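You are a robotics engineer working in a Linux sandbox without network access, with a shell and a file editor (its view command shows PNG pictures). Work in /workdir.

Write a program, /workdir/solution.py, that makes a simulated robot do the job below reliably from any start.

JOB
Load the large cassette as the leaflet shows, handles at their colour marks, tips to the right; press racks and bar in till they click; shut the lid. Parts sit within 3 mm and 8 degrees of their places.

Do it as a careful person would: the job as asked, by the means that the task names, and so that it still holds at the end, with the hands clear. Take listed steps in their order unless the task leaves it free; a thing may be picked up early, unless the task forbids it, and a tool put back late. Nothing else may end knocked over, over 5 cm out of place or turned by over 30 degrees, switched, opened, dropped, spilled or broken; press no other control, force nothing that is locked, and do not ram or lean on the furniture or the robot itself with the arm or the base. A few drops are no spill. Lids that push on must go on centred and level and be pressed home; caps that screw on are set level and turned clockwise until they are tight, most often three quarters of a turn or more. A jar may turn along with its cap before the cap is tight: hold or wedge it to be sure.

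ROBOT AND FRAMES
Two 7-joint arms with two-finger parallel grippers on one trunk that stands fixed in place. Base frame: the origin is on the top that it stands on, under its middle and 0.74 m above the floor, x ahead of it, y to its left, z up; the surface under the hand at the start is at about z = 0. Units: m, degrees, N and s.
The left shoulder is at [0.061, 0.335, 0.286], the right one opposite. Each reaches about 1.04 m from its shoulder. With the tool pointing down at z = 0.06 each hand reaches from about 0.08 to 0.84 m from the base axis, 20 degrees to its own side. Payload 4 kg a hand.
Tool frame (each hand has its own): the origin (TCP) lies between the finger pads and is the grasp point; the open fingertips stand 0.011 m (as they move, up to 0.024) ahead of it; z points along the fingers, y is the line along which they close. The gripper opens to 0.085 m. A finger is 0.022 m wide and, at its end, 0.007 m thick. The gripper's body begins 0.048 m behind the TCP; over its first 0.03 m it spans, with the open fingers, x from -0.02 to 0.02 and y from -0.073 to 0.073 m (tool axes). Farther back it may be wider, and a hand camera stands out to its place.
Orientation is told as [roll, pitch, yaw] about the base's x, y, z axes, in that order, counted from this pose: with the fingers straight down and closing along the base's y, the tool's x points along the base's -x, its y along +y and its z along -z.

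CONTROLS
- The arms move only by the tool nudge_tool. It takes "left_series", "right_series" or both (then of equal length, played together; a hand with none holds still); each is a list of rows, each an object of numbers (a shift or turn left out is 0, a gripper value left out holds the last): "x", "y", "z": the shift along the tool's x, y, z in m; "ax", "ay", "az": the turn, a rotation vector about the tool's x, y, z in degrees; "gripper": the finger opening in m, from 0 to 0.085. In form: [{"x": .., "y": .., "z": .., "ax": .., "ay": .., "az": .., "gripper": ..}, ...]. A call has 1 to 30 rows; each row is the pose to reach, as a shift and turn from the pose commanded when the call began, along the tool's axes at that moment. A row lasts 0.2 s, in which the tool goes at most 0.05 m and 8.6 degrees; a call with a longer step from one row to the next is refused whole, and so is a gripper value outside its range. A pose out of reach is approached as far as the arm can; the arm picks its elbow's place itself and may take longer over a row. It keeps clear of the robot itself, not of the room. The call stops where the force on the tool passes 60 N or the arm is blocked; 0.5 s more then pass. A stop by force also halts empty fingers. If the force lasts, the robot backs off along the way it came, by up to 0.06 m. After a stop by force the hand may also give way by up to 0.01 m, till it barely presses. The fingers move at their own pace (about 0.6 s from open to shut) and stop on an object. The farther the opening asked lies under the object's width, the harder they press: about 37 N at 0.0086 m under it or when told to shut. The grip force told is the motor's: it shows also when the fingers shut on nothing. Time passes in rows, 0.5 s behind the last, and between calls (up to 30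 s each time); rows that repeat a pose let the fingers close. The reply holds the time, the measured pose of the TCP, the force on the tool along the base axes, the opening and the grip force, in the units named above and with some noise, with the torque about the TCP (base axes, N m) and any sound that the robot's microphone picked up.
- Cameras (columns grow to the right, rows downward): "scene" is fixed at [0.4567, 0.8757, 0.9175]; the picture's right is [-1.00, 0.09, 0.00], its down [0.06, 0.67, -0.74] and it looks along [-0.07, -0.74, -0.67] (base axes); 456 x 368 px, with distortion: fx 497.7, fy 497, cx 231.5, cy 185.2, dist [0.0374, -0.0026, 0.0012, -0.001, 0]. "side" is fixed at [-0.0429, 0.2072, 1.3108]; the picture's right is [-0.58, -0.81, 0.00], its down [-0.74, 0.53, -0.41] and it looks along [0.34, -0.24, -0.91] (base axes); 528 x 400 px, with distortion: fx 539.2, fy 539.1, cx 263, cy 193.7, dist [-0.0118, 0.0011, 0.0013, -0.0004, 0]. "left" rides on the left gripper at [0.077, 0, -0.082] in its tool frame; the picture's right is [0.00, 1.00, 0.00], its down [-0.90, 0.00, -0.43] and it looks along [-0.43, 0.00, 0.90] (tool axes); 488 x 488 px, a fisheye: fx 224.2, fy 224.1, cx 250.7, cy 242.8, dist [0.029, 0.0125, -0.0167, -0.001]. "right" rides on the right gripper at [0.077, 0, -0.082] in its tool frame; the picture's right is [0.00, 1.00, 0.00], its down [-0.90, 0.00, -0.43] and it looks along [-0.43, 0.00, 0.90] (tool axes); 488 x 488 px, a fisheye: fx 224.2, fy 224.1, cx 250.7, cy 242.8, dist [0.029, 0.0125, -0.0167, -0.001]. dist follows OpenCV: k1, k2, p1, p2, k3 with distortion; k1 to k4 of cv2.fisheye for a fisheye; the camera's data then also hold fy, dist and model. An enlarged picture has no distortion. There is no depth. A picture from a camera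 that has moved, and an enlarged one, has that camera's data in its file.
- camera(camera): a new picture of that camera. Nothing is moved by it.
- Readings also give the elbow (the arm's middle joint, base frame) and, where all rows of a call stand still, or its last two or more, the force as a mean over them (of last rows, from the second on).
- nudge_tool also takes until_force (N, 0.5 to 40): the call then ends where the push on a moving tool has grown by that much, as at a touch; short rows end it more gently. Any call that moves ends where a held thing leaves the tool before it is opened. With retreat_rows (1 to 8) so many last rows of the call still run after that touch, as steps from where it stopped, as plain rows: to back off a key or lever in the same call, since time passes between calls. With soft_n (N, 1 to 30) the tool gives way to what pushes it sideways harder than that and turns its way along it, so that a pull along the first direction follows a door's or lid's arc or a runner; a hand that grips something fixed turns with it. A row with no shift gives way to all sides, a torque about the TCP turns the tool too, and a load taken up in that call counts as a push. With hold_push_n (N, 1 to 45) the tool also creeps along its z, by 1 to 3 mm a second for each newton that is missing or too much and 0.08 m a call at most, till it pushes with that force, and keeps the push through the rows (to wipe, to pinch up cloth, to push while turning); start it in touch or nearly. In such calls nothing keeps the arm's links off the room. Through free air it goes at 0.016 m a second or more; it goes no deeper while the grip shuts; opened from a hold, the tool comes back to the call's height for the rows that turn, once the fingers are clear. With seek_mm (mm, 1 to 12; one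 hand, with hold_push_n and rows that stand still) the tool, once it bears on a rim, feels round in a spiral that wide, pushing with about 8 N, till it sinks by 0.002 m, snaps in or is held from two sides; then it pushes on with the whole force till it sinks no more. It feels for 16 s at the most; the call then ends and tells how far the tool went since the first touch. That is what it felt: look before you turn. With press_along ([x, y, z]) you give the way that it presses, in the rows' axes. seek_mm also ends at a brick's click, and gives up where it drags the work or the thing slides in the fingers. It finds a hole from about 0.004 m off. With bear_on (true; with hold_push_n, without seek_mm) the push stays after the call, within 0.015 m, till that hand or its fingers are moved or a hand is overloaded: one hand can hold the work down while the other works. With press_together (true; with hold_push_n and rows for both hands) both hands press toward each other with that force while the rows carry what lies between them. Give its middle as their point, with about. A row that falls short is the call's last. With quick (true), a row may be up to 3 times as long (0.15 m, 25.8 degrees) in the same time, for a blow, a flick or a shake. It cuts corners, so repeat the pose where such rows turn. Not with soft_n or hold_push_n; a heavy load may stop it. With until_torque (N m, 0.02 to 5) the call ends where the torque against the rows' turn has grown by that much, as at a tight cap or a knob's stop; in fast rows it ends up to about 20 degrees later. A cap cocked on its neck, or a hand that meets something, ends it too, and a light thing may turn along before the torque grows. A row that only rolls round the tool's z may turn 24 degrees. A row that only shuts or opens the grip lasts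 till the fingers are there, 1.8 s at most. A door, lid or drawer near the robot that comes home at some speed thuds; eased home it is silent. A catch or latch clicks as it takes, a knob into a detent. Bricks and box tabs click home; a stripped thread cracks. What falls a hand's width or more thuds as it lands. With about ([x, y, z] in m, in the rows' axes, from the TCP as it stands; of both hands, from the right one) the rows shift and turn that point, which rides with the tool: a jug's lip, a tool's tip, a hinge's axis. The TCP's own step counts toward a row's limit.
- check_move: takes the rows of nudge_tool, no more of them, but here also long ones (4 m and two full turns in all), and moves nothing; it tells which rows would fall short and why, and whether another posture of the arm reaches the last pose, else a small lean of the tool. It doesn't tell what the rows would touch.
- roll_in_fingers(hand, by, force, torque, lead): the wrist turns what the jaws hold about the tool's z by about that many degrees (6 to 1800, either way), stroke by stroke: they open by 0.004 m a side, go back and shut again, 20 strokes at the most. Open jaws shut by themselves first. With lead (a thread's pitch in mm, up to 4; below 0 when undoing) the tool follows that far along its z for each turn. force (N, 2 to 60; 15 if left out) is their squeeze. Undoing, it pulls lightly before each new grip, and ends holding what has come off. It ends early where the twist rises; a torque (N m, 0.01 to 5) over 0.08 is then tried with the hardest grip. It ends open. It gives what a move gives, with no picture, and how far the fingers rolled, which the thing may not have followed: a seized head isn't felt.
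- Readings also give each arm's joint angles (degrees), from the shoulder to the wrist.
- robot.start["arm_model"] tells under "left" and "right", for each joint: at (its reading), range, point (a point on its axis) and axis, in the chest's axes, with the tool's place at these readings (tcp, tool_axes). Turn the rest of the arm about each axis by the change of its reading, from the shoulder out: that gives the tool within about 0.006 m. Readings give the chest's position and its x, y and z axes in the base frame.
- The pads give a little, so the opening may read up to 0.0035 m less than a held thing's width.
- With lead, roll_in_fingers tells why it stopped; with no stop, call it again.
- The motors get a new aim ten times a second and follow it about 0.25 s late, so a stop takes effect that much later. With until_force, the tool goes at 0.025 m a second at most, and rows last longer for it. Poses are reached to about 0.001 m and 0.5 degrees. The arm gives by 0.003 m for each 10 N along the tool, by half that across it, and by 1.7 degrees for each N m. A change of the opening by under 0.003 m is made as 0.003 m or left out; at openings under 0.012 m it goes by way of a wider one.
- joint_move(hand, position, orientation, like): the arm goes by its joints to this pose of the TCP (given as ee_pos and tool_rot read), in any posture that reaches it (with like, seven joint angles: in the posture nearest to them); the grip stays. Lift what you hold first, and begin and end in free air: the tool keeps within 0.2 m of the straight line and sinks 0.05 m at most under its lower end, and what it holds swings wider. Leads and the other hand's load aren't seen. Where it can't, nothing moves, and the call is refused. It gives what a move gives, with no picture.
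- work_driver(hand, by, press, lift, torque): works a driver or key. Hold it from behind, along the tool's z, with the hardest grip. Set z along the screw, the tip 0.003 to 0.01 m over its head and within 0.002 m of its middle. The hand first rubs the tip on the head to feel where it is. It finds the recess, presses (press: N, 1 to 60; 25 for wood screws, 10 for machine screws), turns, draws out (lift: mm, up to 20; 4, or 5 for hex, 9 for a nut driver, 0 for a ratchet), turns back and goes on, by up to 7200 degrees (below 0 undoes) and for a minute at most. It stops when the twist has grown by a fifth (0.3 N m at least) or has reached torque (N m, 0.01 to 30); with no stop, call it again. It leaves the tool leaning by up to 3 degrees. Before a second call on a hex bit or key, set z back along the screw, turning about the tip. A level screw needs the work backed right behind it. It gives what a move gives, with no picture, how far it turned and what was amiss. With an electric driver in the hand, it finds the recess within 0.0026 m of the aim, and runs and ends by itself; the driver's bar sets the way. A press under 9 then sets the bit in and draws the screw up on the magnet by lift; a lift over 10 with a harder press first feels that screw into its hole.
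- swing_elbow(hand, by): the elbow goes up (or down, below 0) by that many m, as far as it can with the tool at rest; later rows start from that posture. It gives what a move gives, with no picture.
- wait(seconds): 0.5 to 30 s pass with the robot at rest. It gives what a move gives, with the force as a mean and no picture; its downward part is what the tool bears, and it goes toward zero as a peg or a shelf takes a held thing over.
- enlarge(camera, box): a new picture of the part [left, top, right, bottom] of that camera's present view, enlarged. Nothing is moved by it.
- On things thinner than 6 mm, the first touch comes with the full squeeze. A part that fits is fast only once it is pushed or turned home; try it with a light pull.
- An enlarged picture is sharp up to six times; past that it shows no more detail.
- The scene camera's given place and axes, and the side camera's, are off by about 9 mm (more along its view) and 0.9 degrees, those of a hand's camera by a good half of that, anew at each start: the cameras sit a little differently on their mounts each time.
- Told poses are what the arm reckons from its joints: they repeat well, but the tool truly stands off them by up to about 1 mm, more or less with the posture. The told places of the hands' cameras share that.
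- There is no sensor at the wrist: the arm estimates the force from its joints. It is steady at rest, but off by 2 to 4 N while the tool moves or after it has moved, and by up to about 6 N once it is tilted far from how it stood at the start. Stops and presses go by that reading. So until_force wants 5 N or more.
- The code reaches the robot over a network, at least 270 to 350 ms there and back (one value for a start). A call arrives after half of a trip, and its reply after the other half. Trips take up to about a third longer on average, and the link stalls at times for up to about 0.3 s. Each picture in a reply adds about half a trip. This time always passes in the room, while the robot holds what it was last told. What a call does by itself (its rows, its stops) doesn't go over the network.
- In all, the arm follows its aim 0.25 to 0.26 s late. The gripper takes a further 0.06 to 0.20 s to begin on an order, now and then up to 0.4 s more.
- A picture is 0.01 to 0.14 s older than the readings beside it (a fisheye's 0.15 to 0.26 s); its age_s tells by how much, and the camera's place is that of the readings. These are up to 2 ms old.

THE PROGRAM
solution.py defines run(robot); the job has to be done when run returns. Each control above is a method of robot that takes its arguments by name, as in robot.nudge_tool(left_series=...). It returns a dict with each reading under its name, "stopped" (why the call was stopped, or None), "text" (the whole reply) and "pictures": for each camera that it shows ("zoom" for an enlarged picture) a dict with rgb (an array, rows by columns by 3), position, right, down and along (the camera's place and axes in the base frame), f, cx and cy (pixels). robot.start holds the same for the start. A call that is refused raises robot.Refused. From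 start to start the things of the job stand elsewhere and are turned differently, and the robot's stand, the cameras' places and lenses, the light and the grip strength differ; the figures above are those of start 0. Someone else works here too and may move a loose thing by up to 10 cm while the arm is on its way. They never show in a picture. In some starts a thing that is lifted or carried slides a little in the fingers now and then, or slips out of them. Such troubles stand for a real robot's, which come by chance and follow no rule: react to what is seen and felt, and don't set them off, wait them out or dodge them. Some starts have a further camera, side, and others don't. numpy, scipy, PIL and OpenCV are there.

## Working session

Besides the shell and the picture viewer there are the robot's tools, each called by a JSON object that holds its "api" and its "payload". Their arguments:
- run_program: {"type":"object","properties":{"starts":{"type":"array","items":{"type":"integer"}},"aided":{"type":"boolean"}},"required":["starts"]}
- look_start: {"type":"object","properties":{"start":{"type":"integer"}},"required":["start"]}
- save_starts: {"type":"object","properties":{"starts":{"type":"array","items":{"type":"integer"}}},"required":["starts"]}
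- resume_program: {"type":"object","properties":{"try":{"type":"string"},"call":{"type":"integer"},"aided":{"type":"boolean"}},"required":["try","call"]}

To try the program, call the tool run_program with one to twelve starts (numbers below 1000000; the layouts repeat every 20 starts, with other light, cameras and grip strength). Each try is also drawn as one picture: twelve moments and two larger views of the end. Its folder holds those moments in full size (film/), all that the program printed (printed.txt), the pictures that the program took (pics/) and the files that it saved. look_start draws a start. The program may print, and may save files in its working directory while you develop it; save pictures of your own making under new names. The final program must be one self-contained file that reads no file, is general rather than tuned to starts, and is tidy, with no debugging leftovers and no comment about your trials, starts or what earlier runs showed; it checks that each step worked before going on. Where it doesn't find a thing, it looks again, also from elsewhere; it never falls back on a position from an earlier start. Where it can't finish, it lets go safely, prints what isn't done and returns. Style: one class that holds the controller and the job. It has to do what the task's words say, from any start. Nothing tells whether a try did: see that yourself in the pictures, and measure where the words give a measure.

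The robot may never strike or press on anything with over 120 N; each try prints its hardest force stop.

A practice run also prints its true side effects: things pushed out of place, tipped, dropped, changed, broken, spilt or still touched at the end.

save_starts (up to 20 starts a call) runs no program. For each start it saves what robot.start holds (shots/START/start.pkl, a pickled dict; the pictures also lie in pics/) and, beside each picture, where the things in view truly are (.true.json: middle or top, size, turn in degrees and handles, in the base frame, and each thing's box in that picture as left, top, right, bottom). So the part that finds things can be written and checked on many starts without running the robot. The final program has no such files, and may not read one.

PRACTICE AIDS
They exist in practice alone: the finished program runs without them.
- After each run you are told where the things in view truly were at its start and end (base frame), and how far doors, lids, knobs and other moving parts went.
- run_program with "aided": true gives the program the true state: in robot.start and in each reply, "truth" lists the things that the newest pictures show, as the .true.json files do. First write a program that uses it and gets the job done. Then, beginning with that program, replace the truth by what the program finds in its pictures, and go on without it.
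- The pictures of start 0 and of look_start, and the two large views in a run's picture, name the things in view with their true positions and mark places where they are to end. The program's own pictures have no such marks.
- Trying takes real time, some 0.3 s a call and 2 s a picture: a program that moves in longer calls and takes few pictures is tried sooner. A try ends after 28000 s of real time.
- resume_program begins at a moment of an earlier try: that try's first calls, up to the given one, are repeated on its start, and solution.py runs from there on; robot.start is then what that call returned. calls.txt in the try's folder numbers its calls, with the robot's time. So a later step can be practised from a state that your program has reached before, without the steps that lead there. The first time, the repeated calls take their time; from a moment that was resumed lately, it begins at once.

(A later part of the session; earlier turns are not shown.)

```bash
cd /workdir; cat src/d_find.py
```

```text
    # ------------------------------------------------------------------ looking round

    def survey(self):
        """Look over all the table from above; note the cassette, the parts and the free room."""
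        self.survey_views = []
        for x, y in SURVEY_SPOTS:
            self.go_see(grid((x - 0.27, x, x + 0.27), (y - 0.12, y + 0.12), [0]), 0.48)
            self.survey_views.append(self.look())
        if not self.spot_cassette(self.survey_views):
            raise RuntimeError("the cassette is not to be seen")
        for part in reversed(self.parts):
            if part.pose is None:
                part.pose = next(iter(self.spot(part, self.survey_views)), None)
        self.place_rest()
        self.map_room()

    def place_rest(self):
        """Take the instrument rest to lie under the six handles, if they lie side by side."""
        poses = np.array([part.pose for part in self.instruments
                          if part.pose is not None and part.seat is None])
        if len(poses) == 6:
            along = np.linalg.svd(poses[:, :2, 0])[2][0]
            middle = poses[:, :3, 3].mean(0)
            if length(poses[:, :3, 3] - middle).max() < 0.11:
                self.rest = frame(middle * (1, 1, 0), bearing(along) * Z)

    def map_room(self):
        """Space is empty where a ray has passed on its way to the table or to a low, known thing."""
        cells = ROOM_CORNER + CELL * np.indices(ROOM_CELLS).reshape(3, -1).T
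        empty = (cells[:, 2] > CEILING) | (self.distance(cells, [self.lid_solid()]) < 0.04)
        for view in self.survey_views:
            known = self.cover(view, self.loose_solids(), 0.02)
            bare = cv2.blur(((view.table | known) & ~view.blind).astype(np.float32), (9, 9)) > 0.5
            empty |= lookup(~grown(~bare | view.blind, 6), self.project(view, cells))
        empty = np.maximum.accumulate(empty.reshape(ROOM_CELLS), axis=2)
        self.room = CELL * (ndimage.distance_transform_edt(empty)
                            - (ndimage.distance_transform_edt(~empty) - 1).clip(0))

    def tray_points(self):
        return moved(self.cassette, grid((-0.1, 0, 0.1), (-0.088, 0, 0.088), [FLOOR]))

    def calibrate(self):
        """Learn how the camera sits on the hand from views of the cassette from all sides."""
        facing = bearing(self.cassette[:3, 3] - SHOULDER) + 180
        twists = np.array([-100, 0, 100]) * np.copysign(1, -self.twist(self.tool))
        views = []
        for twist, aside in zip(twists, (-0.04, 0.04, 0)):
            above = moved(self.cassette, [(aside, -0.01, 0.28)])[0]
            self.travel(frame(above, (facing + twist) * Z) @ DOWN @ frame(-0.03 * X))
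            views.append(self.look(self.tray_points()))
        self.go_see(self.tray_points(), 0.22)
        views.append(self.look(self.tray_points()))
        self.fit_cassette(views, calibrate=True)
        if self.fit_cassette(views, calibrate=True) < 0.7:
            self.mount_error = np.eye(4)
            raise RuntimeError("the views of the cassette do not agree")

    def track_cassette(self, views, distrust=0 * X):
        """Follow the cassette, and what lies in it, in views; False if it isn't about there.

        A small shift along the direction distrust is put down to the views' slant.
        """
        before = self.cassette
        if self.fit_cassette(views) < 0.55:
            self.cassette = before
            return False
        shift = (self.cassette - before)[:3, 3] @ distrust
        if abs(shift) < 0.005:
            self.cassette = frame(-shift * distrust) @ self.cassette
        self.carry_contents(before)
        return True

    def carry_contents(self, before):
        for part in self.parts:
            if part.seat is not None and part.pose is not None:
                part.pose = self.cassette @ inverse(before) @ part.pose

    def find_cassette(self):
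        """Get two close views of the cassette, searching for it if it has been moved."""
        for attempt in range(4):
            views = []
            for _ in range(2):
                self.go_see(self.tray_points(), 0.22 + 0.03 * attempt, views)
                views.append(self.look(self.tray_points()))
            if self.track_cassette(views):
                return views
            before = self.cassette
            self.go_see(self.tray_points(), 0.4)
            if not self.spot_cassette([self.look()]):
                self.survey()
            self.carry_contents(before)
        raise RuntimeError("the cassette is not to be made out")

    @staticmethod
    def points_round(part, margin):
        reach = part.shape.half[0] + margin + (0.02 if part.shape is HANDLE else 0)
        level = frame(part.pose[:3, 3], bearing(part.pose[:3, 0]) * Z)
        return moved(level, grid(np.linspace(-reach, reach, 5), (-margin, margin), [0]))

    def inspect(self, part):
        """Look closely at where a part is thought to be; False if it is not about there."""
        views = []
        for search in (True, False):
            self.go_see(self.points_round(part, 0.012), 0.22, views)
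            if self.in_tray(part):
                views.append(self.look(self.points_round(part, 0.02)))
                self.track_cassette(views)
            else:
                views.append(self.look(self.points_round(part, 0.07)))
            if not self.measure(part, views, search):
                return False
        if part.shape is HANDLE and part.seat is None:
            self.find_tip(part, views)
            for other in self.instruments:
                if other is not part and other.pose is not None and not self.in_tray(other):
                    self.measure(other, views, least_share=0.75)
            self.place_rest()
        return True

    def in_tray(self, part):
        """Whether a part lies in the cassette or on it."""
        return (part.pose is not None
                and (abs(inverse(self.cassette) @ part.pose)[:2, 3] < (0.102, 0.09)).all())

    def find(self, part):
        """Measure a part's pose: where it was, else round about there, else anywhere."""
        searches = [self.survey_views, None]
        if part.pose is not None:
            if self.inspect(part):
                return
            self.go_see(self.points_round(part, 0.1), 0.36)
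            searches[0] = [self.look()]
        for views in searches:
            if views is None:
                self.survey()
            for part.pose in self.spot(part, views or self.survey_views):
                if self.inspect(part):
                    return
        part.pose = part.seat = None
        raise RuntimeError(f"the {part.name} is not to be seen")
```

```bash
cd /workdir; cat src/a_head.py; cat src/b_arm.py
```

```text
"""Load the large instrument cassette as its leaflet shows, and shut the lid.

The right arm does the work, guided by its hand camera; the left arm stands aside.
Lengths are in metres, angles in degrees, and a pose is a 4 x 4 matrix.

The cassette's frame has its origin on the table, x to the right and y towards the hinge.
A part's frame has its origin in its middle and x along it (towards an instrument's tip).
"""
import itertools
import re
from types import SimpleNamespace

import cv2
import numpy as np
from scipy import ndimage
from scipy.spatial.transform import Rotation

X, Y, Z = np.eye(3)
DOWN = np.diag([-1.0, 1.0, -1.0, 1.0])

# The robot.
SHOULDER = np.array([0.06, -0.335, 0.286])
UPPER_ARM, FOREARM, HAND = 0.4208, 0.3143, 0.3095
HOME = (0.42, -0.2, 0.40)
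LEFT_PARK = (0.25, 0.58, 0.40)
WIDE_OPEN = 0.085
FINGER_HALF_WIDTH = 0.011
STIFFNESS = 2800.0

# The room.
CEILING = 0.36
CELL = 0.02
ROOM_CORNER = np.array([-0.2, -1.1, 0.0])
ROOM_CELLS = (55, 85, 28)
SURVEY_SPOTS = ((0.33, 0.17), (0.33, -0.04), (0.36, -0.25), (0.33, -0.46), (0.26, -0.67))

# Hue and least saturation of each colour, once the table is balanced to TABLE_RGB.
TABLE_RGB = np.array([0.838, 1.0, 0.919])
HUES = {"red": (3, 0.33), "orange": (30, 0.42), "yellow": (52, 0.40), "green": (141, 0.36),
        "teal": (186, 0.39), "blue": (215, 0.37), "purple": (264, 0.23)}
HANDLE_COLOURS = ("black", "purple", "green", "red", "yellow", "blue")

# The cassette.
FLOOR = 0.006
ROWS = (np.arange(6) - 2.5) * 0.025
MARK_X = -0.083
SLOTS_X = (-0.060, -0.014, 0.0, 0.014, 0.060, 0.072, 0.084)
SLOTS_Y = (-0.060, -0.020, 0.020, 0.060)
RACK_X, RACK_Z = 0.037, 0.0148
HANDLE_X, HANDLE_Z = -0.015, 0.019
BAR_Z = 0.0294
HINGE = (0.0, 0.092, 0.037)
LID_OPEN = 112.0
TOOTH = 0.0144

# Handling: how far off the hand waits before it goes in, and the cost of setting a part aside.
APPROACH = 0.06
DETOUR = 7.0
FULL_PRESS = 47.0
ATTEMPTS = 30


def frame(shift=(0, 0, 0), turn=(0, 0, 0)):
    """Poses from shifts and rotation vectors."""
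    shift, turn = np.broadcast_arrays(np.asarray(shift, float), np.asarray(turn, float))
    pose = np.zeros(shift.shape[:-1] + (4, 4))
    turns = Rotation.from_rotvec(np.radians(turn).reshape(-1, 3))
    pose[..., :3, :3] = turns.as_matrix().reshape(shift.shape + (3,))
    pose[..., :3, 3] = shift
    pose[..., 3, 3] = 1
    return pose


def inverse(pose):
    return np.linalg.inv(pose)


def offset(origin, pose):
    """Shift and rotation vector that lead from origin to pose, along the origin's axes."""
    step = inverse(origin) @ pose
    return np.r_[step[:3, 3], Rotation.from_matrix(step[:3, :3]).as_rotvec(degrees=True)]


def moved(pose, points):
    """Points (n x 3) carried by a pose, or by each of several."""
    return np.asarray(points) @ np.swapaxes(pose[..., :3, :3], -1, -2) + pose[..., None, :3, 3]


def length(vectors):
    return np.linalg.norm(vectors, axis=-1)


def unit(vectors):
    return vectors / np.maximum(length(vectors), 1e-9)[..., None]


def wrap(angle):
    return (angle + 180) % 360 - 180


def bearing(vectors):
    return np.degrees(np.arctan2(vectors[..., 1], vectors[..., 0]))


def about(axis, angles):
    """Poses that turn about an axis."""
    return frame(turn=np.multiply.outer(angles, axis))


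def roll_of(pose):
    """How far a frame is turned about its x axis, counted from z pointing up."""
    return np.degrees(np.arctan2(pose[2, 1], pose[2, 2]))


def grid(*axes):
    """All combinations of the given values, one to a row."""
    return np.stack(np.meshgrid(*axes, indexing="ij"), -1).reshape(-1, len(axes)).astype(float)


def box(pose, middle, half, rounding=0.0):
    """A solid: a box about a point in the given frame, with a layer all round it."""
    return SimpleNamespace(pose=pose @ frame(middle), half=np.array(half), rounding=rounding)


def corners(solid, extra=0.0):
    half = solid.half + solid.rounding + extra
    return moved(solid.pose, grid((-1, 1), (-1, 1), (-1, 1)) * half)


def loft(rings):
    """A shape that spans rings of corners: its faces, and points along its edges."""
    vertices, count = np.vstack(rings), len(rings[0])
    loops = np.arange(len(vertices)).reshape(-1, count)
    sides = [[near[i - 1], near[i], far[i], far[i - 1]]
             for near, far in zip(loops, loops[1:]) for i in range(count)]
    edges = {frozenset((side[i - 1], side[i])) for side in sides for i in range(4)}
    rims = []
    for first, second in vertices[sorted(map(sorted, edges))]:
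        steps = int(np.ceil(length(second - first) / 0.002))
        rims.append(first + np.outer((np.arange(steps) + 0.5) / steps, second - first))
    return SimpleNamespace(vertices=vertices, rims=np.vstack(rims), half=vertices.max(0),
                           faces=sides + [loops[0], loops[-1]])


def prism(outline, half_depth, axis):
    """A flat outline drawn out along an axis; both are given in millimetres."""
    return loft([np.insert(np.array(outline, float), axis, side * half_depth, axis=1) / 1000
                 for side in (-1, 1)])


def lathe(*profile):
    """A round shape from places along x and radii, in millimetres."""
    return loft([np.insert(radius * RING, 0, x, axis=1) / 1000 for x, radius in profile])


def settle(misfit, slack, noise, start):
    """Robust least squares: values within about their slack of 0 that make misfit small."""
    slack = np.asarray(slack, float)
    values = start / slack
    for _ in range(4):
        errors = misfit(values * slack)
        slopes = np.stack([(misfit((values + 0.01 * nudge) * slack) - errors) / 0.01
                           for nudge in np.eye(len(slack))], 1)
        weighted = slopes.T * (0.1 / (noise ** 2 + errors ** 2))
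        values = values - np.linalg.solve(weighted @ slopes + np.eye(len(slack)),
                                          weighted @ errors + values)
    return values * slack


def sample(image, pixels):
    """An image's values at pixels (column, row), interpolated."""
    return ndimage.map_coordinates(image, np.moveaxis(pixels[..., ::-1], -1, 0), order=1,
                                   mode="nearest")


def lookup(mask, pixels):
    """A mask's values at pixels (column, row); beyond the picture, those at its border."""
    column, row = np.moveaxis(np.rint(pixels).astype(int).clip(0, len(mask) - 1), -1, 0)
    return mask[row, column]


def grown(mask, radius):
    """A mask widened by so many pixels."""
    return cv2.distanceTransform((~mask).astype(np.uint8), cv2.DIST_L2, 3) <= radius


RING = about(Z, np.arange(16) * 22.5)[:, :2, 0]
NOTCH = [(-7.2, 8.8), (-5.3, 6.1), (-5.3, 4.4), (-4.6, 1.75), (-2.65, -0.2), (0, -0.9),
         (2.65, -0.2), (4.6, 1.75), (5.3, 4.4), (5.3, 6.1), (7.2, 8.8)]
RACK = prism([(78, 8.8), (78, -8.8), (-78, -8.8), (-78, 8.8)]
             + [(1000 * row + x, z) for row in ROWS for x, z in NOTCH], 6, 1)
BAR = prism([(-86, -7), (86, -7), (86, 7), (-86, 7)], 5, 2)
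TAB = prism([(-20, -9.5), (20, -9.5), (20, 9.5), (-20, 9.5)], 2, 2)
HANDLE = lathe((-60, 3.8), (-58.5, 5), (59.5, 5), (61.8, 4))
COLLAR = lathe((61.8, 4), (69, 1))

# Points on the edges of the cassette's colour marks and floor slots, with their outward normals.
PATCHES = ([(MARK_X, row, FLOOR + 0.00035, 0.013, 0.008) for row in ROWS]
           + [(x, y, FLOOR, 0.002, 0.016) for x in SLOTS_X for y in SLOTS_Y])
EDGES = np.array([(x + side * half_x, y + share * half_y, z, side, 0, 0) if across else
                  (x + share * half_x, y + side * half_y, z, 0, side, 0)
                  for x, y, z, half_x, half_y in PATCHES for side in (-1, 1)
                  for across in (True, False)
                  for share in ((-0.7, -0.25, 0.25, 0.7) if across or half_x > 0.01 else (0,))])


class CassetteLoader:
    """Controls the robot and does the job. A step that goes wrong raises RuntimeError."""

    def __init__(self, robot):
        self.robot = robot
        self.reading = robot.start
        self.opening = WIDE_OPEN
        self.clicked = False
        self.lens = robot.start["pictures"]["right"]
        self.mount = inverse(self.tool) @ self.told_eye(self.lens)
        self.mount_error = np.eye(4)
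        self.balance = None
        self.room = None
        self.survey_views = []
        self.cassette = None
        self.tray_in_doubt = False
        self.marks = HANDLE_COLOURS
        self.lid_angle = LID_OPEN
        self.latched = False
        self.rest = None
        self.held = None
        self.grasp = None
        self.racks = [self.new_part(f"{which} rack", "teal", RACK, RACK_Z)
                      for which in ("first", "second")]
        self.instruments = [self.new_part(f"{colour} instrument", colour, HANDLE, HANDLE_Z)
                            for colour in HANDLE_COLOURS]
        self.bar = self.new_part("holding bar", "orange", BAR, BAR_Z)
        self.parts = self.racks + self.instruments + [self.bar]

    @staticmethod
    def new_part(name, colour, shape, seat_height):
        """A part's record; its seat is the pose in the cassette's frame where it has been put."""
        return SimpleNamespace(name=name, colour=colour, shape=shape, seat_height=seat_height,
                               pose=None, seat=None, plan=None, tried_grasps=[], detours=0,
                               presses=0, done=False)

    # ------------------------------------------------------------------ moving

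    def pose_of(self, hand):
        turn = Rotation.from_euler("xyz", self.reading[f"{hand}_tool_rot"], degrees=True)
        return frame(self.reading[f"{hand}_ee_pos"], turn.as_rotvec(degrees=True)) @ DOWN

    @property
    def tool(self):
        return self.pose_of("right")

    @property
    def force(self):
        return np.array(self.reading["right_ft_force"])

    def note(self, reading):
        """Keep the robot's newest reading, any click in it, and where the held part now is."""
        self.reading = reading
        self.clicked |= bool(re.search("heard:.*(click|snap)", reading["text"]))
        if self.held:
            self.held.pose = self.tool @ inverse(self.grasp)

    def nudge(self, steps, hand="right", **options):
        """Play steps (shift and turn along the tool's axes); True if nothing stopped them."""
        rows = [dict(zip(("x", "y", "z", "ax", "ay", "az"), map(float, step))) for step in steps]
        self.note(self.robot.nudge_tool(**{f"{hand}_series": rows}, **options))
        return not self.reading["stopped"]

    def set_fingers(self, opening):
        """Open or shut the fingers; a small change is exact only by way of a wider opening."""
        widths = [opening]
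        if 0 < abs(opening - self.opening) < 0.0035:
            widths.insert(0, min(opening + 0.007, WIDE_OPEN))
        self.opening = opening
        self.note(self.robot.nudge_tool(right_series=[{"gripper": float(w)} for w in widths]))

    def follow(self, poses, hand="right"):
        """Run through up to 30 closely spaced poses in free air."""
        start = self.pose_of(hand)
        if not self.nudge([offset(start, pose) for pose in poses], hand):
            raise RuntimeError(self.reading["stopped"])
        miss = offset(poses[-1], self.pose_of(hand))
        if length(miss[:3]) > 0.006 or length(miss[3:]) > 2.5:
            raise RuntimeError("the arm fell short")

    def raise_elbow(self):
        """Swing the elbow back up if it has drifted to one side."""
        if length(self.postures(self.tool[None])[1][0] - self.reading["right_elbow"]) > 0.09:
            self.note(self.robot.swing_elbow(hand="right", by=0.3))

    def glide(self, *goals, step=0.02):
        """Go straight from one pose to the next."""
        stops = (self.tool,) + goals
        self.follow(np.concatenate([self.line(a, b, step) for a, b in zip(stops, stops[1:])]))

    def feel(self, goal, force):
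        """Go slowly towards a pose; True if the hand met something on the way."""
        steps = [offset(self.tool, pose) for pose in self.line(self.tool, goal, 0.003)]
        return not self.nudge(steps[:30], until_force=force)

    def sink(self, depth):
        """Move the hand's aim straight down (or up, below 0), whatever it bears on."""
        return self.nudge([np.r_[-depth * self.tool[2, :3], 0, 0, 0]])

    def press(self, idle_force):
        """Press down in small steps until something clicks, then ease off."""
        for _ in range(18):
            if self.clicked or self.force[2] - idle_force > FULL_PRESS or not self.sink(0.002):
                break
        self.sink(min(idle_force - self.force[2], 0) / STIFFNESS)

    @staticmethod
    def line(start, goal, step):
        """Evenly spaced poses from start (left out) to goal."""
        change = offset(start, goal)
        count = int(max(length(change[:3]) / step, length(change[3:]) / 7)) + 1
        steps = np.outer(np.arange(1, count + 1) / count, change)
        return start @ frame(steps[:, :3], steps[:, 3:])

    def rise(self):
        """Take the hand well above the work."""
        if self.tool[2, 3] < 0.22:
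            self.travel(frame((0.25 - self.tool[2, 3]) * Z) @ self.tool)

    def go_home(self):
        """Rise above everything, then go by the joints into an easy posture."""
        self.rise()
        self.glide(frame((HOME[2] - self.tool[2, 3]) * Z) @ self.tool, step=0.04)
        joints = self.postures(frame([HOME], 180 * Z) @ DOWN)[0][0]
        self.note(self.robot.joint_move(hand="right", position=list(HOME),
                                        orientation=[0, 0, 180], like=joints.tolist()))

    def park_left_arm(self):
        start = self.pose_of("left")
        raised = frame((LEFT_PARK[2] - start[2, 3]) * Z) @ start
        self.follow(np.concatenate([self.line(start, raised, 0.04),
                                    self.line(raised, frame(LEFT_PARK) @ DOWN, 0.04)]), "left")

    # ------------------------------------------------------------------ the arm and its room

    @staticmethod
    def fingertip(opening):
        """How far the fingertips stand ahead of the grasp point."""
        return np.sqrt(0.0575 ** 2 - (opening / 2 - 0.0055) ** 2) - 0.0335

    def hand_balls(self, opening):
        """Balls (x, y, z, radius) that fill the hand, in the tool frame."""
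        pad, tip = opening / 2, self.fingertip(opening)
        crank = (0.056 + 0.15 * pad, -0.066 - 0.45 * pad)
        links = [((pad + 0.0035, tip - 0.003), (pad + 0.0035, tip - 0.035), 0.0035, 0.0078, 9, 4),
                 ((pad + 0.009, tip - 0.012), (pad + 0.010, tip - 0.038), 0.005, 0.003, 5, 2),
                 ((pad + 0.008, tip - 0.044), (pad + 0.0255, tip - 0.051), 0.008, 0.007, 3, 2),
                 ((pad + 0.0255, tip - 0.051), crank, 0.008, 0.006, 5, 2),
                 ((pad + 0.008, tip - 0.047), (0.013, -0.07), 0.009, 0.011, 4, 2),
                 (crank, (0.03, -0.085), 0.012, 0.006, 3, 2)]
        balls = [(x, side * y, z, radius)
                 for start, end, radius, reach, along, across in links
                 for y, z in np.linspace(start, end, along)
                 for x in np.linspace(-reach, reach, across) for side in (-1, 1)]
        balls += [(0, 0, z, 0.039) for z in (-0.087, -0.11, -0.135)]
        balls += [(0, 0, z, 0.048) for z in (-0.17, -0.2, -0.23, -0.26, -0.29, -0.32)]
        balls += [(0.077, 0, -0.095, 0.027), (0.05, 0, -0.12, 0.027)]
        balls += [(0.06, y, -0.17, 0.03) for y in (-0.025, 0, 0.025)]
        return np.array(balls)

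    def laden_balls(self):
        """Balls that fill the hand as it is now, and the part that it holds."""
        balls = self.hand_balls(self.reading["right_grip_width"])
        if not self.held:
            return balls
        half = self.held.shape.half
        radius = half[1:].mean()
        front = half[0] + (0.043 if self.held.shape is HANDLE else 0)
        spine = np.outer(np.linspace(radius - half[0], front - radius, 22), X)
        return np.r_[balls, np.c_[moved(inverse(self.grasp), spine), np.full(22, radius)]]

    def lid_pose(self, angle):
        """The lid's frame: its origin on the hinge, and the tab along -y."""
        return self.cassette @ frame(HINGE, -np.multiply.outer(angle, X))

    def lid_solid(self):
        return box(self.lid_pose(self.lid_angle), (0, -0.092, 0), (0.102, 0.09, 0.002))

    def walls(self):
        return ([box(self.cassette, (x, 0, 0.0175), (0.0018, 0.09, 0.0175))
                 for x in (-0.1003, 0.1003)]
                + [box(self.cassette, (0, y, 0.0175), (0.102, 0.0018, 0.0175))
                   for y in (-0.0883, 0.0883)])

    def cassette_solids(self):
        """The cassette's floor, its walls, the bar's holders and the racks' channels."""
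        solids = [box(self.cassette, (0, 0, 0.003), (0.102, 0.09, 0.003))] + self.walls()
        for side in (-1, 1):
            solids += [box(self.cassette, (0, side * 0.083, 0.028), (0.011, 0.004, 0.006)),
                       box(self.cassette, (side * RACK_X, 0, 0.0085), (0.0095, 0.0815, 0.0025))]
        return solids

    def part_solids(self, part):
        if part.shape is HANDLE:
            return [box(part.pose, (0, 0, 0), (0.056, 0, 0), 0.005),
                    box(part.pose, (0.081, 0, 0), (0.021, 0.007, 0.003))]
        return [box(part.pose, (0, 0, 0), part.shape.half)]

    def loose_solids(self, without=None):
        """The parts, the instrument rest and the cassette's tray, as far as they are known."""
        solids = [solid for part in self.parts for solid in (
            self.part_solids(part) if part.pose is not None and part is not without else ())]
        if self.rest is not None:
            solids.append(box(self.rest, (0, 0, 0.002), (0.065, 0.098, 0.002)))
            solids += [box(self.rest, (x, 0, 0.01), (0.004, 0.098, 0.01)) for x in (-0.048, 0.048)]
        return solids + (self.cassette_solids() if self.cassette is not None else [])

    def solids(self, without=None, lid=True):
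        """All that is known to be in the hand's way."""
        base = np.eye(4)
        solids = [box(base, (0.3, 0, -0.5), (2, 2, 0.5)),
                  box(base, (-0.02, 0, 0.4), (0, 0, 0.4), 0.06)]
        for y in (-SHOULDER[1], SHOULDER[1]):
            solids += [box(base, (SHOULDER[0], y, 0.1), (0, 0, 0.1), 0.05),
                       box(base, (SHOULDER[0], y, 0.3), (0, 0, 0.05), 0.072)]
        if lid and self.cassette is not None:
            solids += [self.lid_solid(),
                       box(self.lid_pose(self.lid_angle), (0, -0.19, 0), (0.02, 0.01, 0.003))]
        return solids + self.loose_solids(without)

    @staticmethod
    def distance(points, solids):
        """How far each point is from the nearest solid; below 0 inside one."""
        columns = np.ascontiguousarray(points.reshape(-1, 3).T)
        nearest = np.full(columns.shape[1], np.inf)
        for solid in solids:
            over = abs(solid.pose[:3, :3].T @ (columns - solid.pose[:3, 3:])) - solid.half[:, None]
            gap = np.sqrt((over.clip(0) ** 2).sum(0)) + over.max(0).clip(None, 0)
            nearest = np.minimum(nearest, gap - solid.rounding)
        return nearest.reshape(points.shape[:-1])

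    def room_distance(self, points):
        """How far each point is from space that has not been seen to be empty."""
        if self.room is None:
            return points[..., 2] - CEILING
        cells = np.moveaxis((points - ROOM_CORNER) / CELL, -1, 0)
        return ndimage.map_coordinates(self.room, cells, order=1, mode="nearest")

    @staticmethod
    def twist(poses):
        """The hand's turn about the vertical, counted from the middle of the last joint's range."""
        wrist = poses[..., :3, 3] - HAND * poses[..., :3, 2]
        return wrap(CassetteLoader.coordinates(poses)[..., 5] - bearing(wrist - SHOULDER) - 180)

    @staticmethod
    def coordinates(poses):
        """Tool poses as position, lean from the vertical (two values) and yaw."""
        lean = np.degrees(np.arccos(-poses[..., 2, 2].clip(-1, 1)))[..., None]
        lean = lean * unit(np.cross(-Z, poses[..., :3, 2]))
        yaw = bearing((frame(turn=-lean) @ poses @ DOWN)[..., :3, 0])
        return np.concatenate([poses[..., :3, 3], lean[..., :2], yaw[..., None]], -1)

    @staticmethod
    def poses_at(coordinates):
        lean = frame(coordinates[..., :3], coordinates[..., 3:] * (1, 1, 0))
        return lean @ frame(turn=coordinates[..., 3:] * Z) @ DOWN

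    def postures(self, poses):
        """For each tool pose, the posture with the elbow up: its joint angles, elbow and cost."""
        wrist = poses[:, :3, 3] - HAND * poses[:, :3, 2] - SHOULDER
        span, heading = length(wrist), bearing(wrist)
        spread, bend = (np.degrees(np.arccos(np.clip(cosine, -1, 1))) for cosine in (
            (UPPER_ARM ** 2 + span ** 2 - FOREARM ** 2) / (2 * UPPER_ARM * span),
            (span ** 2 - UPPER_ARM ** 2 - FOREARM ** 2) / (2 * UPPER_ARM * FOREARM)))
        stoop = np.degrees(np.arccos(wrist[:, 2] / span)) - spread
        upper = about(Z, heading) @ about(Y, stoop)
        hand = inverse(upper @ about(Y, bend)) @ poses * (-1, -1, 1, 1)
        swivel, flex = -bearing(hand[:, :3, 2]), np.degrees(np.arccos(hand[:, 2, 2].clip(-1, 1)))
        twist = self.twist(poses)
        roll = twist + wrap(-bearing(hand[:, 2, :2] * (-1, 1)) - twist)
        excess = [(0.275 - span) / 0.009, (span - 0.69) / 0.011, (abs(swivel) - 100) / 15,
                  (22 - flex) / 5, (flex - 95) / 6, (abs(roll) - 140) / 17, (12 - stoop) / 25]
        return (np.c_[heading, stoop, 0 * span, bend, swivel, flex, roll],
                SHOULDER + UPPER_ARM * upper[:, :3, 2],
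                sum(np.maximum(over, 0) ** 2 for over in excess))

    def strain(self, poses, balls, solids, margin):
        """Costs of tool poses (n x 3): for the posture, for known solids and for unseen space."""
        _, elbow, posture = self.postures(poses)
        wrist = poses[:, :3, 3] - HAND * poses[:, :3, 2]
        forearm = np.stack([wrist + share * (elbow - wrist) for share in (0.2, 0.45, 0.7, 1)], 1)
        points = np.concatenate([moved(poses, balls[:, :3]), forearm], 1)
        radii = np.r_[balls[:, 3], np.full(4, 0.06)]
        gaps = self.distance(points, solids) - radii
        known = 10 * np.maximum(1 - gaps / (margin + 0.25 * radii), 0).max(1) ** 2
        unseen = np.maximum(0.5 * margin + 1.2 * radii - self.room_distance(points), 0).max(1)
        return np.c_[posture, known, 150 * unseen + (unseen / 0.012) ** 2]

    def burden(self, stages, margin=0.001):
        """The cost of each candidate; a stage is its poses, the hand's balls and the solids."""
        costs = np.array([self.strain(*stage, margin) for stage in stages])
        return costs[..., 0].max(0) + costs[..., 1:].sum((0, 2))

    def easiest(self, costs, stages, margin=0.001):
        """The index and whole cost of the best candidate, given what each costs by itself."""
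        bounds = costs + np.max([self.postures(poses)[2] for poses, _, _ in stages], axis=0)
        best = None, np.inf
        for chunk in np.array_split(bounds.argsort(), len(costs) // 100 + 1)[:80]:
            if bounds[chunk[0]] < best[1]:
                totals = costs[chunk] + self.burden(
                    [(poses[chunk], balls, solids) for poses, balls, solids in stages], margin)
                best = min(best, (chunk[totals.argmin()], totals.min()), key=lambda pair: pair[1])
        return best

    def travel(self, goal):
        """Take the hand, and what it holds, to a pose by a short, low and clear way."""
        balls, solids = self.laden_balls(), self.solids(without=self.held)
        ends = np.array([self.tool, goal])
        start, end = self.coordinates(ends)
        twists = self.twist(ends)
        rolls = self.postures(ends)[0][:, 6]
        laps = 360 * round((self.reading["right_joint angles"][6] - rolls[0]) / 360)
        swing = twists[1] - twists[0] - laps
        end[5] = start[5] + swing + wrap(end[5] - start[5] - swing)
        allowed = self.strain(ends, balls, solids, 0.012).max(0) + 0.5
        pace = 0.03 if self.held else 0.04
        legs = {}

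        def leg(a, b):
            key = tuple(np.r_[a, b].round(4))
            if key not in legs:
                count = int(max(length(b[:3] - a[:3]) / pace, abs(b[3:] - a[3:]).sum() / 7.5)) + 1
                poses = self.poses_at(np.linspace(a, b, 2 * count + 1)[1:])
                excess = self.strain(poses, balls, solids, 0.012).max(0) - allowed
                legs[key] = poses[1::2], excess.clip(0).sum()
            return legs[key]

        ring = np.radians(np.arange(0, 360, 45))
        asides = [np.zeros(6)] + [reach * np.r_[np.cos(angle), np.sin(angle), 0, 0, 0, 0]
                                  for reach in (0.07, 0.16) for angle in ring]
        routes = []
        for height, out, back in itertools.product(
                (0, 0.1, 0.14, 0.19, 0.25, 0.3, CEILING + 0.05), asides, asides):
            route = np.array([start, start + out, end + back, end])
            route[1:3, 2] = route[1:3, 2].clip(height)
            effort = length(np.diff(route[:, :3], axis=0)).sum()
            routes.append((effort + 0.03 * (out.any() + back.any()) + bool(self.held) * height,
                           route))
        best_cost, best_route = np.inf, None
        for cost, route in sorted(routes, key=lambda entry: entry[0]):
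            for first in (0, 2, 1):
                if cost < best_cost:
                    cost += 0.3 * leg(route[first], route[first + 1])[1]
            if cost < best_cost:
                best_cost, best_route = cost, route
        if best_cost > 6:
            raise RuntimeError("no clear way for the hand")
        poses = np.concatenate([leg(a, b)[0] for a, b in zip(best_route, best_route[1:])
                                if abs(a - b).max() > 1e-6] or [[goal]])
        for batch in np.array_split(poses, -(-len(poses) // 15)):
            self.follow(batch)
            self.raise_elbow()
```

```bash
cd /workdir; cat src/e_plan.py src/f_do.py src/g_job.py
```

```text
    # ------------------------------------------------------------------ choosing how to handle a part

    def seats(self, part):
        """The poses, in the cassette's frame, in which a part is in its place."""
        if part.shape is HANDLE:
            return frame([(HANDLE_X, ROWS[self.marks.index(part.colour)], HANDLE_Z)])
        sides = [0]
        if part.shape is RACK:
            sides = [side for side in (-RACK_X, RACK_X) if not any(
                rack.done and rack is not part and rack.seat[0, 3] * side > 0
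                for rack in self.racks)]
        return np.array([frame((side, 0, part.seat_height), yaw * Z)
                         for side in sides for yaw in (-90, 90)])

    def is_due(self, part):
        """Whether all that belongs under a part is in its place."""
        return all(other.done for other in self.parts if other.seat_height < part.seat_height)

    def side_grasps(self, part):
        """Tool poses in a part's frame that take it across from above, their costs and its width."""
        roll = self.attitude(part, part.pose)
        width, height = 2 * abs(about(X, roll)[1:3, 1:3]) @ part.shape.half[1:]
        if part.shape is HANDLE:
            middle, places, leans = 0.01, np.r_[-0.054, -0.015:0.021:0.005], np.arange(-28, 29, 7)
        else:
            middle, places, leans = 0, np.linspace(-0.05, 0.05, 5), [0]
        place, lean, pitch, flip = grid(places, leans, np.arange(-40, 41, 10), (0, 180)).T
        depth = 0.0075 if roll else min(height - 0.0005 * (part.shape is BAR), 0.0105)
        tips = (max(height / 2 - depth, 0.0015 - part.pose[2, 3])
                + FINGER_HALF_WIDTH * np.sin(np.radians(abs(pitch))))
        grasps = (about(X, lean - roll) @ frame(np.outer(middle + place, X) + np.outer(tips, Z))
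                  @ about(Y, pitch) @ about(Z, flip) @ DOWN @ frame(-self.fingertip(width) * Z))
        # The camera should see a good length of the part, from the fingers to its end.
        eyes, side = grasps @ self.mount, np.sign(grasps[:, 0, 0])
        near, far = (unit(np.outer(x, X) - eyes[:, :3, 3])
                     for x in (middle + place + 0.015 * side, part.shape.half[0] * side))
        unseen = ((18 - np.degrees(length(far - near))).clip(0) / 4) ** 2
        unseen += 3 * ((far * eyes[:, :3, 2]).sum(1) < 0.66)
        off_centre = abs(place) / (0.025 if part.shape is HANDLE else 0.015)
        costs = (pitch / 20) ** 2 + (lean / 25) ** 2 + off_centre + unseen
        return grasps, costs + self.repeats(part, grasps), width

    @staticmethod
    def repeats(part, grasps):
        """What grasps cost for being like those that have been tried on a part already."""
        return 2 * sum(length(grasps[:, :3, 0] - tried[:3, 0]) < 0.3
                       for tried in part.tried_grasps) ** 2

    def tooth_grasps(self, roll):
        """Tool poses in the frame of a rack that lies on its side, that take it by a tooth."""
        place, lean = grid((0, -0.025, 0.025), (10, 5, 0)).T
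        corner = frame(np.outer(place, X) + 0.0037 * Z)
        return (corner @ about(X, -roll) @ about(Z, roll) @ DOWN @ about(Y, -lean)
                @ frame((FINGER_HALF_WIDTH, 0, -self.fingertip(TOOTH))),
                abs(place) / 0.01 + (10 - lean) / 10)

    def pick_stages(self, part, poses, opening):
        balls, solids = self.hand_balls(opening), self.solids(without=part)
        return [(poses, balls, solids), (poses @ frame(-APPROACH * Z), balls, solids)]

    def put_stages(self, part, poses, opening):
        balls, solids = self.hand_balls(opening), self.solids(without=part)
        return [(poses, balls, solids), (frame(APPROACH * Z) @ poses, balls, solids)]

    def plan(self, part):
        """The easiest way on with a part: to its seat, or else to a free spot on the table.

        A plan has the grasp, the finger openings, and either the seat or the roll at which to
        set the part down and the grasp that is to follow.
        """
        roll = self.attitude(part, part.pose)
        grasps, costs, width = self.side_grasps(part)
        leeway = 0.003 if self.in_tray(part) else 0.0055
        grip = dict(width=width, opening=width + 2 * leeway, squeeze=0.0, seat=None)
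        picks = self.burden(self.pick_stages(part, part.pose @ grasps, grip["opening"]))
        index = (costs + picks).argmin()
        plans = [SimpleNamespace(**grip, cost=(costs + picks)[index] + DETOUR * (1 + part.detours),
                                 grasp=grasps[index], roll=roll, then=None)]
        if roll == 0 and self.is_due(part):
            seats = self.seats(part)
            if part.shape is HANDLE:
                seats = seats @ about(X, np.arange(-14, 15, 7))
            which, how = grid(range(len(seats)), range(len(grasps))).astype(int).T
            puts = self.put_stages(part, self.cassette @ seats[which] @ grasps[how], width + 0.005)
            costs = costs[how] + 10 * abs(seats[which, 2, 1])
            index, cost = self.easiest(costs + picks[how], puts)
            plans.append(SimpleNamespace(**grip | dict(seat=seats[which[index]]), cost=cost,
                                         grasp=grasps[how[index]], roll=0, then=None))
            # On the bare table the fingers cannot lean to the side.
            index, cost = self.easiest(costs + 1000 * abs(grasps[how, 2, 1]), puts)
            plans[0].then, plans[0].cost = grasps[how[index]], plans[0].cost + cost
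        elif part.shape is RACK and abs(roll) == 90:
            grasps, costs = self.tooth_grasps(roll)
            index, cost = self.easiest(costs + self.repeats(part, grasps),
                                       self.pick_stages(part, part.pose @ grasps, 0.018))
            plans[0].then = about(X, roll) @ grasps[0]
            plans.append(SimpleNamespace(width=TOOTH, opening=0.018, squeeze=0.008, seat=None,
                                         cost=cost, grasp=grasps[index], roll=roll / 5, then=None))
        elif roll:
            plans[0].roll = roll - np.copysign(50, roll)
        return min(plans, key=lambda plan: plan.cost)

    def free_spot(self, part):
        """A pose on the table where the held part can be set down and taken up again."""
        plan = part.plan
        spots = grid(np.arange(0.16, 0.7, 0.035), np.arange(-0.7, 0.35, 0.035), [0],
                     np.arange(0, 360, 15))
        levels = frame(spots[:, :3], spots[:, 3:] * Z)
        ends = 0.103 if part.shape is HANDLE else part.shape.half[0]
        spine = moved(levels, np.outer(np.linspace(-ends, ends, 7), X) + 0.008 * Z)
        space = np.minimum(self.room_distance(spine),
                           self.distance(spine, self.solids(without=part)[1:])).min(1)
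        levels, space = levels[space > 0.025], space[space > 0.025]
        if not len(levels):
            raise RuntimeError("no free spot on the table")
        rolled = about(X, plan.roll)
        poses = levels @ frame(abs(rolled[2, :3]) @ part.shape.half * Z) @ rolled
        then = DOWN @ frame(-0.02 * Z) if plan.then is None else plan.then
        stages = (self.pick_stages(part, poses @ self.grasp, plan.opening)
                  + self.pick_stages(part, frame(0.01 * Z) @ levels @ then, 0.025))
        costs = 2 * length(poses[:, :3, 3] - self.tool[:3, 3]) + 60 * (0.06 - space).clip(0)
        return poses[self.easiest(costs, stages)[0]]

    # ------------------------------------------------------------------ handling a part

    def holds(self):
        return self.reading["right_grip_width"] > self.opening + 0.003

    def close_on(self, part, goal, width, squeeze=0.0):
        """Go in to a pose, feeling for the last of the way, and shut the fingers on a part."""
        self.glide(goal @ frame(-0.03 * Z), step=0.015)
        self.feel(goal, 9)
        if length(offset(goal, self.tool)[:3]) > 0.004:
            raise RuntimeError(f"the fingers met something by the {part.name}")
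        self.set_fingers(squeeze)
        if abs(self.reading["right_grip_width"] + 0.0004 - width) > 0.0024:
            raise RuntimeError(f"the fingers missed the {part.name}")

    def pick(self, part):
        """Take a part as planned, after a last look at it, and lift it."""
        plan = part.plan
        self.travel(part.pose @ plan.grasp @ frame(-APPROACH * Z))
        self.set_fingers(plan.opening)
        view = self.look(self.points_round(part, 0.02))
        pose, overlap, _ = self.fit(part, part.pose, [view], self.level_slack(part.pose), 0.008)
        change = offset(part.pose, pose)
        if overlap < 0.55 or length(change[:3]) > 0.008 or length(change[3:]) > 6:
            raise RuntimeError(f"the {part.name} is no longer where it was")
        part.pose, goal = pose, pose @ plan.grasp
        self.close_on(part, goal, plan.width, plan.squeeze)
        self.held, self.grasp, part.seat, part.presses = part, plan.grasp, None, 0
        lifted = frame(0.012 * Z) @ goal
        self.glide(lifted, lifted @ frame(-0.04 * Z), step=0.01)
        self.check_grasp()

    def check_grasp(self):
        """Look how the held part sits in the fingers now; returns the view.

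        Its tilt and its depth in the fingers stay as they were, unless it has clearly slipped.
        """
        part = self.held
        view = self.look(moved(self.tool, grid((-0.04, 0.11), (-0.08, 0.08), (0, 0.06))))
        if not self.holds():
            raise RuntimeError(f"the {part.name} has slipped out")
        if part.colour == "black":
            return view  # It does not stand out from the hand and its shadow.
        axes = abs(self.grasp[:3, :3])
        slack = np.r_[axes @ (0.005, 0.001, 0.002), axes @ (0.7, 4, 0.7)]
        slide = 0.07 * (1 - axes[0, 1])
        pose, overlap, _ = self.fit(part, part.pose, [view], slack, slide)
        change = offset(part.pose, pose)
        if abs(change[2]) < 0.003 and abs(change[4]) < 3:
            slack[[2, 4]] *= 0.01
            pose, overlap, _ = self.fit(part, part.pose, [view], slack, slide)
        if overlap > 0.65:
            part.pose, self.grasp = pose, inverse(pose) @ view.told @ inverse(self.mount)
        return view

    def let_go(self, opening):
        """Open the fingers a little and draw them back along themselves."""
        self.set_fingers(opening)
        self.held = None
        self.glide(self.tool @ frame(-0.02 * Z), step=0.005)
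        self.glide(self.tool @ frame(-0.03 * Z))

    def set_aside(self):
        """Set the held part down on a free spot of the table, rolled as planned."""
        part, plan = self.held, self.held.plan
        spot = self.free_spot(part)
        self.travel(frame(APPROACH * Z) @ spot @ self.grasp)
        self.check_grasp()
        self.glide(frame(0.015 * Z) @ spot @ self.grasp, step=0.015)
        self.feel(spot @ self.grasp, 7)
        self.let_go(plan.opening)
        part.detours += plan.then is not None
        lying = about(X, 90 * round(plan.roll / 90))
        part.pose = frame((*spot[:2, 3], abs(lying[2, :3]) @ part.shape.half),
                          bearing(spot[:3, 0]) * Z) @ lying

    def insert(self):
        """Bring the held part to its seat, measuring both on the way, and press it home."""
        part, plan = self.held, self.held.plan

        def above_seat(height, across=0.0, along=0.0, tilt=0.0):
            return (self.cassette @ frame((0, across, height)) @ plan.seat
                    @ frame(along * X, tilt * Y) @ self.grasp)

        aside = 0.0
        if part.shape is HANDLE:
            # Its mark, which has the same colour, must not show right behind the handle.
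            jaws = (plan.seat @ self.grasp)[:3, 1]
            parallax = (APPROACH + HANDLE_Z - FLOOR) * jaws[2] / jaws[1]
            aside = np.copysign(max(0.022 - abs(parallax), 0), parallax - 0.001)
        self.travel(above_seat(APPROACH, aside))
        self.clicked = False
        if not self.track_cassette([self.check_grasp()], (self.cassette @ plan.seat)[:3, 0]):
            raise RuntimeError("the cassette is no longer where it was")
        balls = self.hand_balls(plan.width)
        gaps = self.distance(moved(above_seat(0), balls[:, :3]), self.solids(without=part))
        if (gaps - balls[:, 3]).min() < -0.004:
            raise RuntimeError(f"the {part.name} has slid too far in the fingers")
        self.glide(above_seat(0.04), above_seat(0.02), step=0.01)
        if part.shape is not HANDLE:
            # It only just fits between two stops: one end goes in first and finds its stop.
            stops = 0.0106 if part.shape is BAR else 0.005
            self.glide(above_seat(0.02, 0, -0.0035, 4.5), above_seat(stops + 0.0015, 0, -0.0035, 4.5),
                       above_seat(stops + 0.0015, 0, 0.003, 4.5),
                       above_seat(stops - 0.0025, 0, 0.0027), step=0.002)
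            self.grasp = frame(0.0027 * X) @ self.grasp
        idle_force, self.tray_in_doubt = self.force[2], True
        self.feel(above_seat(-0.0005), 8)
        if self.tool[2, 3] - above_seat(0)[2, 3] > 0.005:
            raise RuntimeError(f"the {part.name} does not go in")
        if part.shape is not HANDLE:
            self.press(idle_force)
            part.done = self.clicked
        part.pose, part.seat = self.cassette @ plan.seat, plan.seat
        self.let_go(plan.width + 0.005)

    def press_on(self, spots, solids):
        """Press with the shut fingertips on the handiest of some spots; True if it clicked.

        A spot is a level frame. The hand leans only about its y axis, so as not to tip a rack.
        """
        spot, lean, yaw = grid(range(len(spots)), np.arange(-40, 41, 10), (0, 90, 180, 270)).T
        turns = about(Y, lean) @ about(Z, yaw) @ DOWN
        edges = np.sign(turns[:, 2, :2].round(3)) * (FINGER_HALF_WIDTH - 0.001, 0.006)
        poses = (spots[spot.astype(int)] @ turns
                 @ frame(np.c_[edges, np.full(len(edges), -self.fingertip(0))]))
        above = frame(0.003 * Z) @ poses
        best, _ = self.easiest((lean / 15) ** 2, [(above, self.hand_balls(0), solids)])
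        self.set_fingers(0)
        self.travel(frame(0.03 * Z) @ poses[best])
        idle_force, self.clicked = self.force[2], False
        self.feel(frame(-0.004 * Z) @ poses[best], 6)
        self.press(idle_force)
        self.glide(frame(0.04 * Z) @ self.tool)
        return self.clicked

    def slide_along(self, part, distance):
        """Shift an instrument along the notches in which it lies."""
        grasps, costs, width = self.side_grasps(part)
        opening, shift = width + 0.006, frame(distance * part.pose[:3, 0])
        stages = [stage for pose in (part.pose, shift @ part.pose)
                  for stage in self.pick_stages(part, pose @ grasps, opening)]
        grasp = grasps[self.easiest(costs, stages)[0]]
        part.tried_grasps.append(grasp)
        self.travel(part.pose @ grasp @ frame(-APPROACH * Z))
        self.set_fingers(opening)
        self.tray_in_doubt = True
        self.close_on(part, part.pose @ grasp, width)
        start, lift = self.tool, frame(0.0015 * Z)
        self.glide(lift @ start, shift @ lift @ start, shift @ start, step=0.003)
        part.pose = shift @ part.pose
        self.let_go(width + 0.005)

    def seat_error(self, part):
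        """How far a part, as last measured, lies along a seat from its middle; else infinity."""
        for seat in self.seats(part):
            error = offset(self.cassette @ seat, part.pose)
            if (abs(error[0]) < 0.02 and length(error[1:3]) < 0.003 and length(error[4:]) < 4
                    and self.attitude(part, part.pose) == 0):
                part.seat = seat
                return error[0]
        return np.inf

    def review(self):
        """Look into the cassette and note which of the instruments in it are in their places."""
        views = self.find_cassette()
        for part in self.instruments:
            if part.seat is not None and not self.bar.done:
                limit = 0.0022 if part.done else 0.0016
                part.done = self.measure(part, views) and abs(self.seat_error(part)) < limit
        self.tray_in_doubt = False

    def advance(self, part):
        """Take a part, however it lies, one step nearer to its place."""
        self.find(part)
        error = self.seat_error(part) if self.is_due(part) else np.inf
        if part.shape is HANDLE and abs(error) < 0.0012:
            part.done = True
        elif part.shape is HANDLE and np.isfinite(error):
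            self.slide_along(part, -error)
        elif abs(error) < 0.002 and part.presses < 2:
            part.presses += 1
            self.tray_in_doubt = True
            part.done = self.press_on(part.pose @ frame([part.shape.half * Z]), self.solids(part))
        else:
            part.plan = self.plan(part)
            part.tried_grasps.append(part.plan.grasp)
            self.pick(part)
            if part.plan.seat is None:
                self.set_aside()
            else:
                self.insert()

    def back_off(self):
        """After a setback: note whether a part is still held, and draw the hand back."""
        self.tray_in_doubt = True
        if self.held and not self.holds():
            last = self.held.pose
            self.held.pose = frame((*last[:2, 3], 0.01), bearing(last[:3, 0]) * Z)
            self.held = None
        if not self.held and self.holds():
            self.set_fingers(min(self.reading["right_grip_width"] + 0.006, WIDE_OPEN))
        if self.tool[2, 3] < 0.12:
            away = 0.01 * (self.tool[2, :3] if self.held else -Z)
            self.nudge([np.r_[count * away, 0, 0, 0] for count in range(1, 6)])

    # ------------------------------------------------------------------ the lid

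    def find_lid(self):
        """Measure how far the lid is open by its tab; returns the tab's pose."""
        tab = self.new_part("tab", "teal", TAB, 0)
        angles = np.arange(0, LID_OPEN + 9, 2)
        poses = self.lid_pose(angles) @ frame(-0.1905 * Y)
        views = []
        for distance in (0.2, 0.3, 0.3):
            points = moved(self.lid_pose(self.lid_angle), grid((-0.04, 0.04), (-0.19, -0.21), [0]))
            self.go_see(points, distance, views)
            views.append(self.look(None if views else points))
            view = views[-1]
            layer = self.layer(tab, poses[0], view)
            best = np.argmax([self.overlap(tab, pose, *layer)[0] for pose in poses])
            pose, overlap, _ = self.fit(tab, poses[best], [view], (0.004, 0.001, 0.004, 1, 1, 1))
            if overlap > 0.6:
                hinged = moved(inverse(self.lid_pose(0)), [pose[:3, 3]])[0]
                self.lid_angle = np.degrees(np.arctan2(hinged[2], -hinged[1]))
                return pose
        raise RuntimeError("the lid's tab is not to be seen")

    def swing_lid(self):
        """Pinch the tab by its sides and lead the lid down along its arc."""
        shares = np.linspace(0, 1, 26)
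        lids = self.lid_pose(self.lid_angle + shares * (5 - self.lid_angle))
        first, last, flip = grid(np.arange(-40, 61, 10), np.arange(-50, 41, 10), (-90, 90)).T
        leans = first + np.outer(shares, last - first)
        turns = (self.cassette * (1, 1, 1, 0) + np.diag([0, 0, 0, 1])) @ about(X, leans)
        pinch = frame(-0.004 * Y + 0.0175 * Z) @ about(Z, flip) @ DOWN
        paths = frame(moved(lids, [-0.196 * Y])) @ turns @ pinch
        balls, solids = self.hand_balls(0.05), self.solids(lid=False)
        stages = [(paths[0] @ frame(-0.04 * Z), balls, solids)]
        stages += [(poses, balls, solids + [box(lid, (0, -0.092, 0), (0.102, 0.09, 0.001))])
                   for poses, lid in zip(paths[::5], lids[::5])]
        twists = self.twist(paths)
        costs = (first / 30) ** 2 + (last / 30) ** 2 + 50 * (abs(np.diff(twists, axis=0)).max(0) > 90)
        path = paths[:, self.easiest(costs, stages)[0]]
        self.set_fingers(0.064)
        self.travel(path[0] @ frame(-0.04 * Z))
        if self.feel(path[0], 8):
            raise RuntimeError("the fingers met something")
        self.set_fingers(0.035)
        if not self.holds():
            raise RuntimeError("the fingers missed the tab")
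        self.follow(path[1:])
        self.lid_angle, self.clicked = 3, False
        self.set_fingers(0.064)
        self.glide(self.tool @ frame(-0.05 * Z))
        self.latched = self.clicked

    def shut_lid(self):
        """Take the lid one step nearer to being shut; True once it is seen to be."""
        if self.lid_angle > 60:
            self.find_cassette()
        tab = self.find_lid()
        if self.lid_angle > 12:
            self.swing_lid()
        elif not self.latched:
            spots = frame(moved(tab, [(0, 0.02, 0.002)]), np.outer(np.arange(0, 180, 15), Z))
            self.latched = self.press_on(spots, self.solids(lid=False))
        else:
            return True
        return False

    # ------------------------------------------------------------------ the job

    def get_ready(self):
        self.park_left_arm()
        self.go_home()
        self.survey()
        self.calibrate()
        return True

    def load(self, count):
        """Take the next step in loading the cassette; True once so many parts are in place."""
        if self.reading["right_joint angles"][5] < 0:
            self.go_home()
        if self.tray_in_doubt:
            self.review()
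        elif self.held:
            self.set_aside()
        else:
            # The end rows come first, since there the hand must lean over the next row.
            by_colour = {part.colour: part for part in self.instruments}
            order = [by_colour[self.marks[row]] for row in (0, 5, 4, 3, 2, 1)]
            waiting = [part for part in self.racks + order + [self.bar] if not part.done]
            astray = [part for part in waiting if self.in_tray(part)]
            self.advance(max(astray, key=lambda part: part.pose[2, 3], default=waiting[0]))
        return sum(part.done for part in self.parts) >= count

    def attempt(self, step, *arguments):
        """Take a step and return its result; if it goes wrong, back off."""
        try:
            return step(*arguments)
        except Exception as setback:
            print(f"Setback: {setback}")
            self.back_off()
            return False

    def persist(self, step, *arguments):
        """Repeat a step until it has reached its goal; False if it never does."""
        return any(self.attempt(step, *arguments) for _ in range(ATTEMPTS))

    def drop_off(self):
        """Lower the held part onto whatever is beneath it, and let go of it."""
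        for _ in range(6):
            if self.feel(frame(-0.08 * Z) @ self.tool, 7):
                break
        self.let_go(self.held.plan.opening)

    def withdraw(self):
        """Leave the hand empty and clear of the work."""
        for step in (self.set_aside, self.drop_off):
            if self.held:
                self.attempt(step)
        self.attempt(self.rise)

    def do_job(self):
        """Load the cassette and shut it, or else tell what is left undone."""
        done = (self.persist(self.get_ready)
                and all(self.persist(self.load, count + 1) for count in range(len(self.parts)))
                and self.persist(self.shut_lid))
        self.withdraw()
        if done:
            print("The cassette is loaded and shut.")
        else:
            undone = [f"the {part.name} is not in place" for part in self.parts if not part.done]
            print("Not done:", "; ".join(undone + ["the lid is not latched"]) + ".")
```

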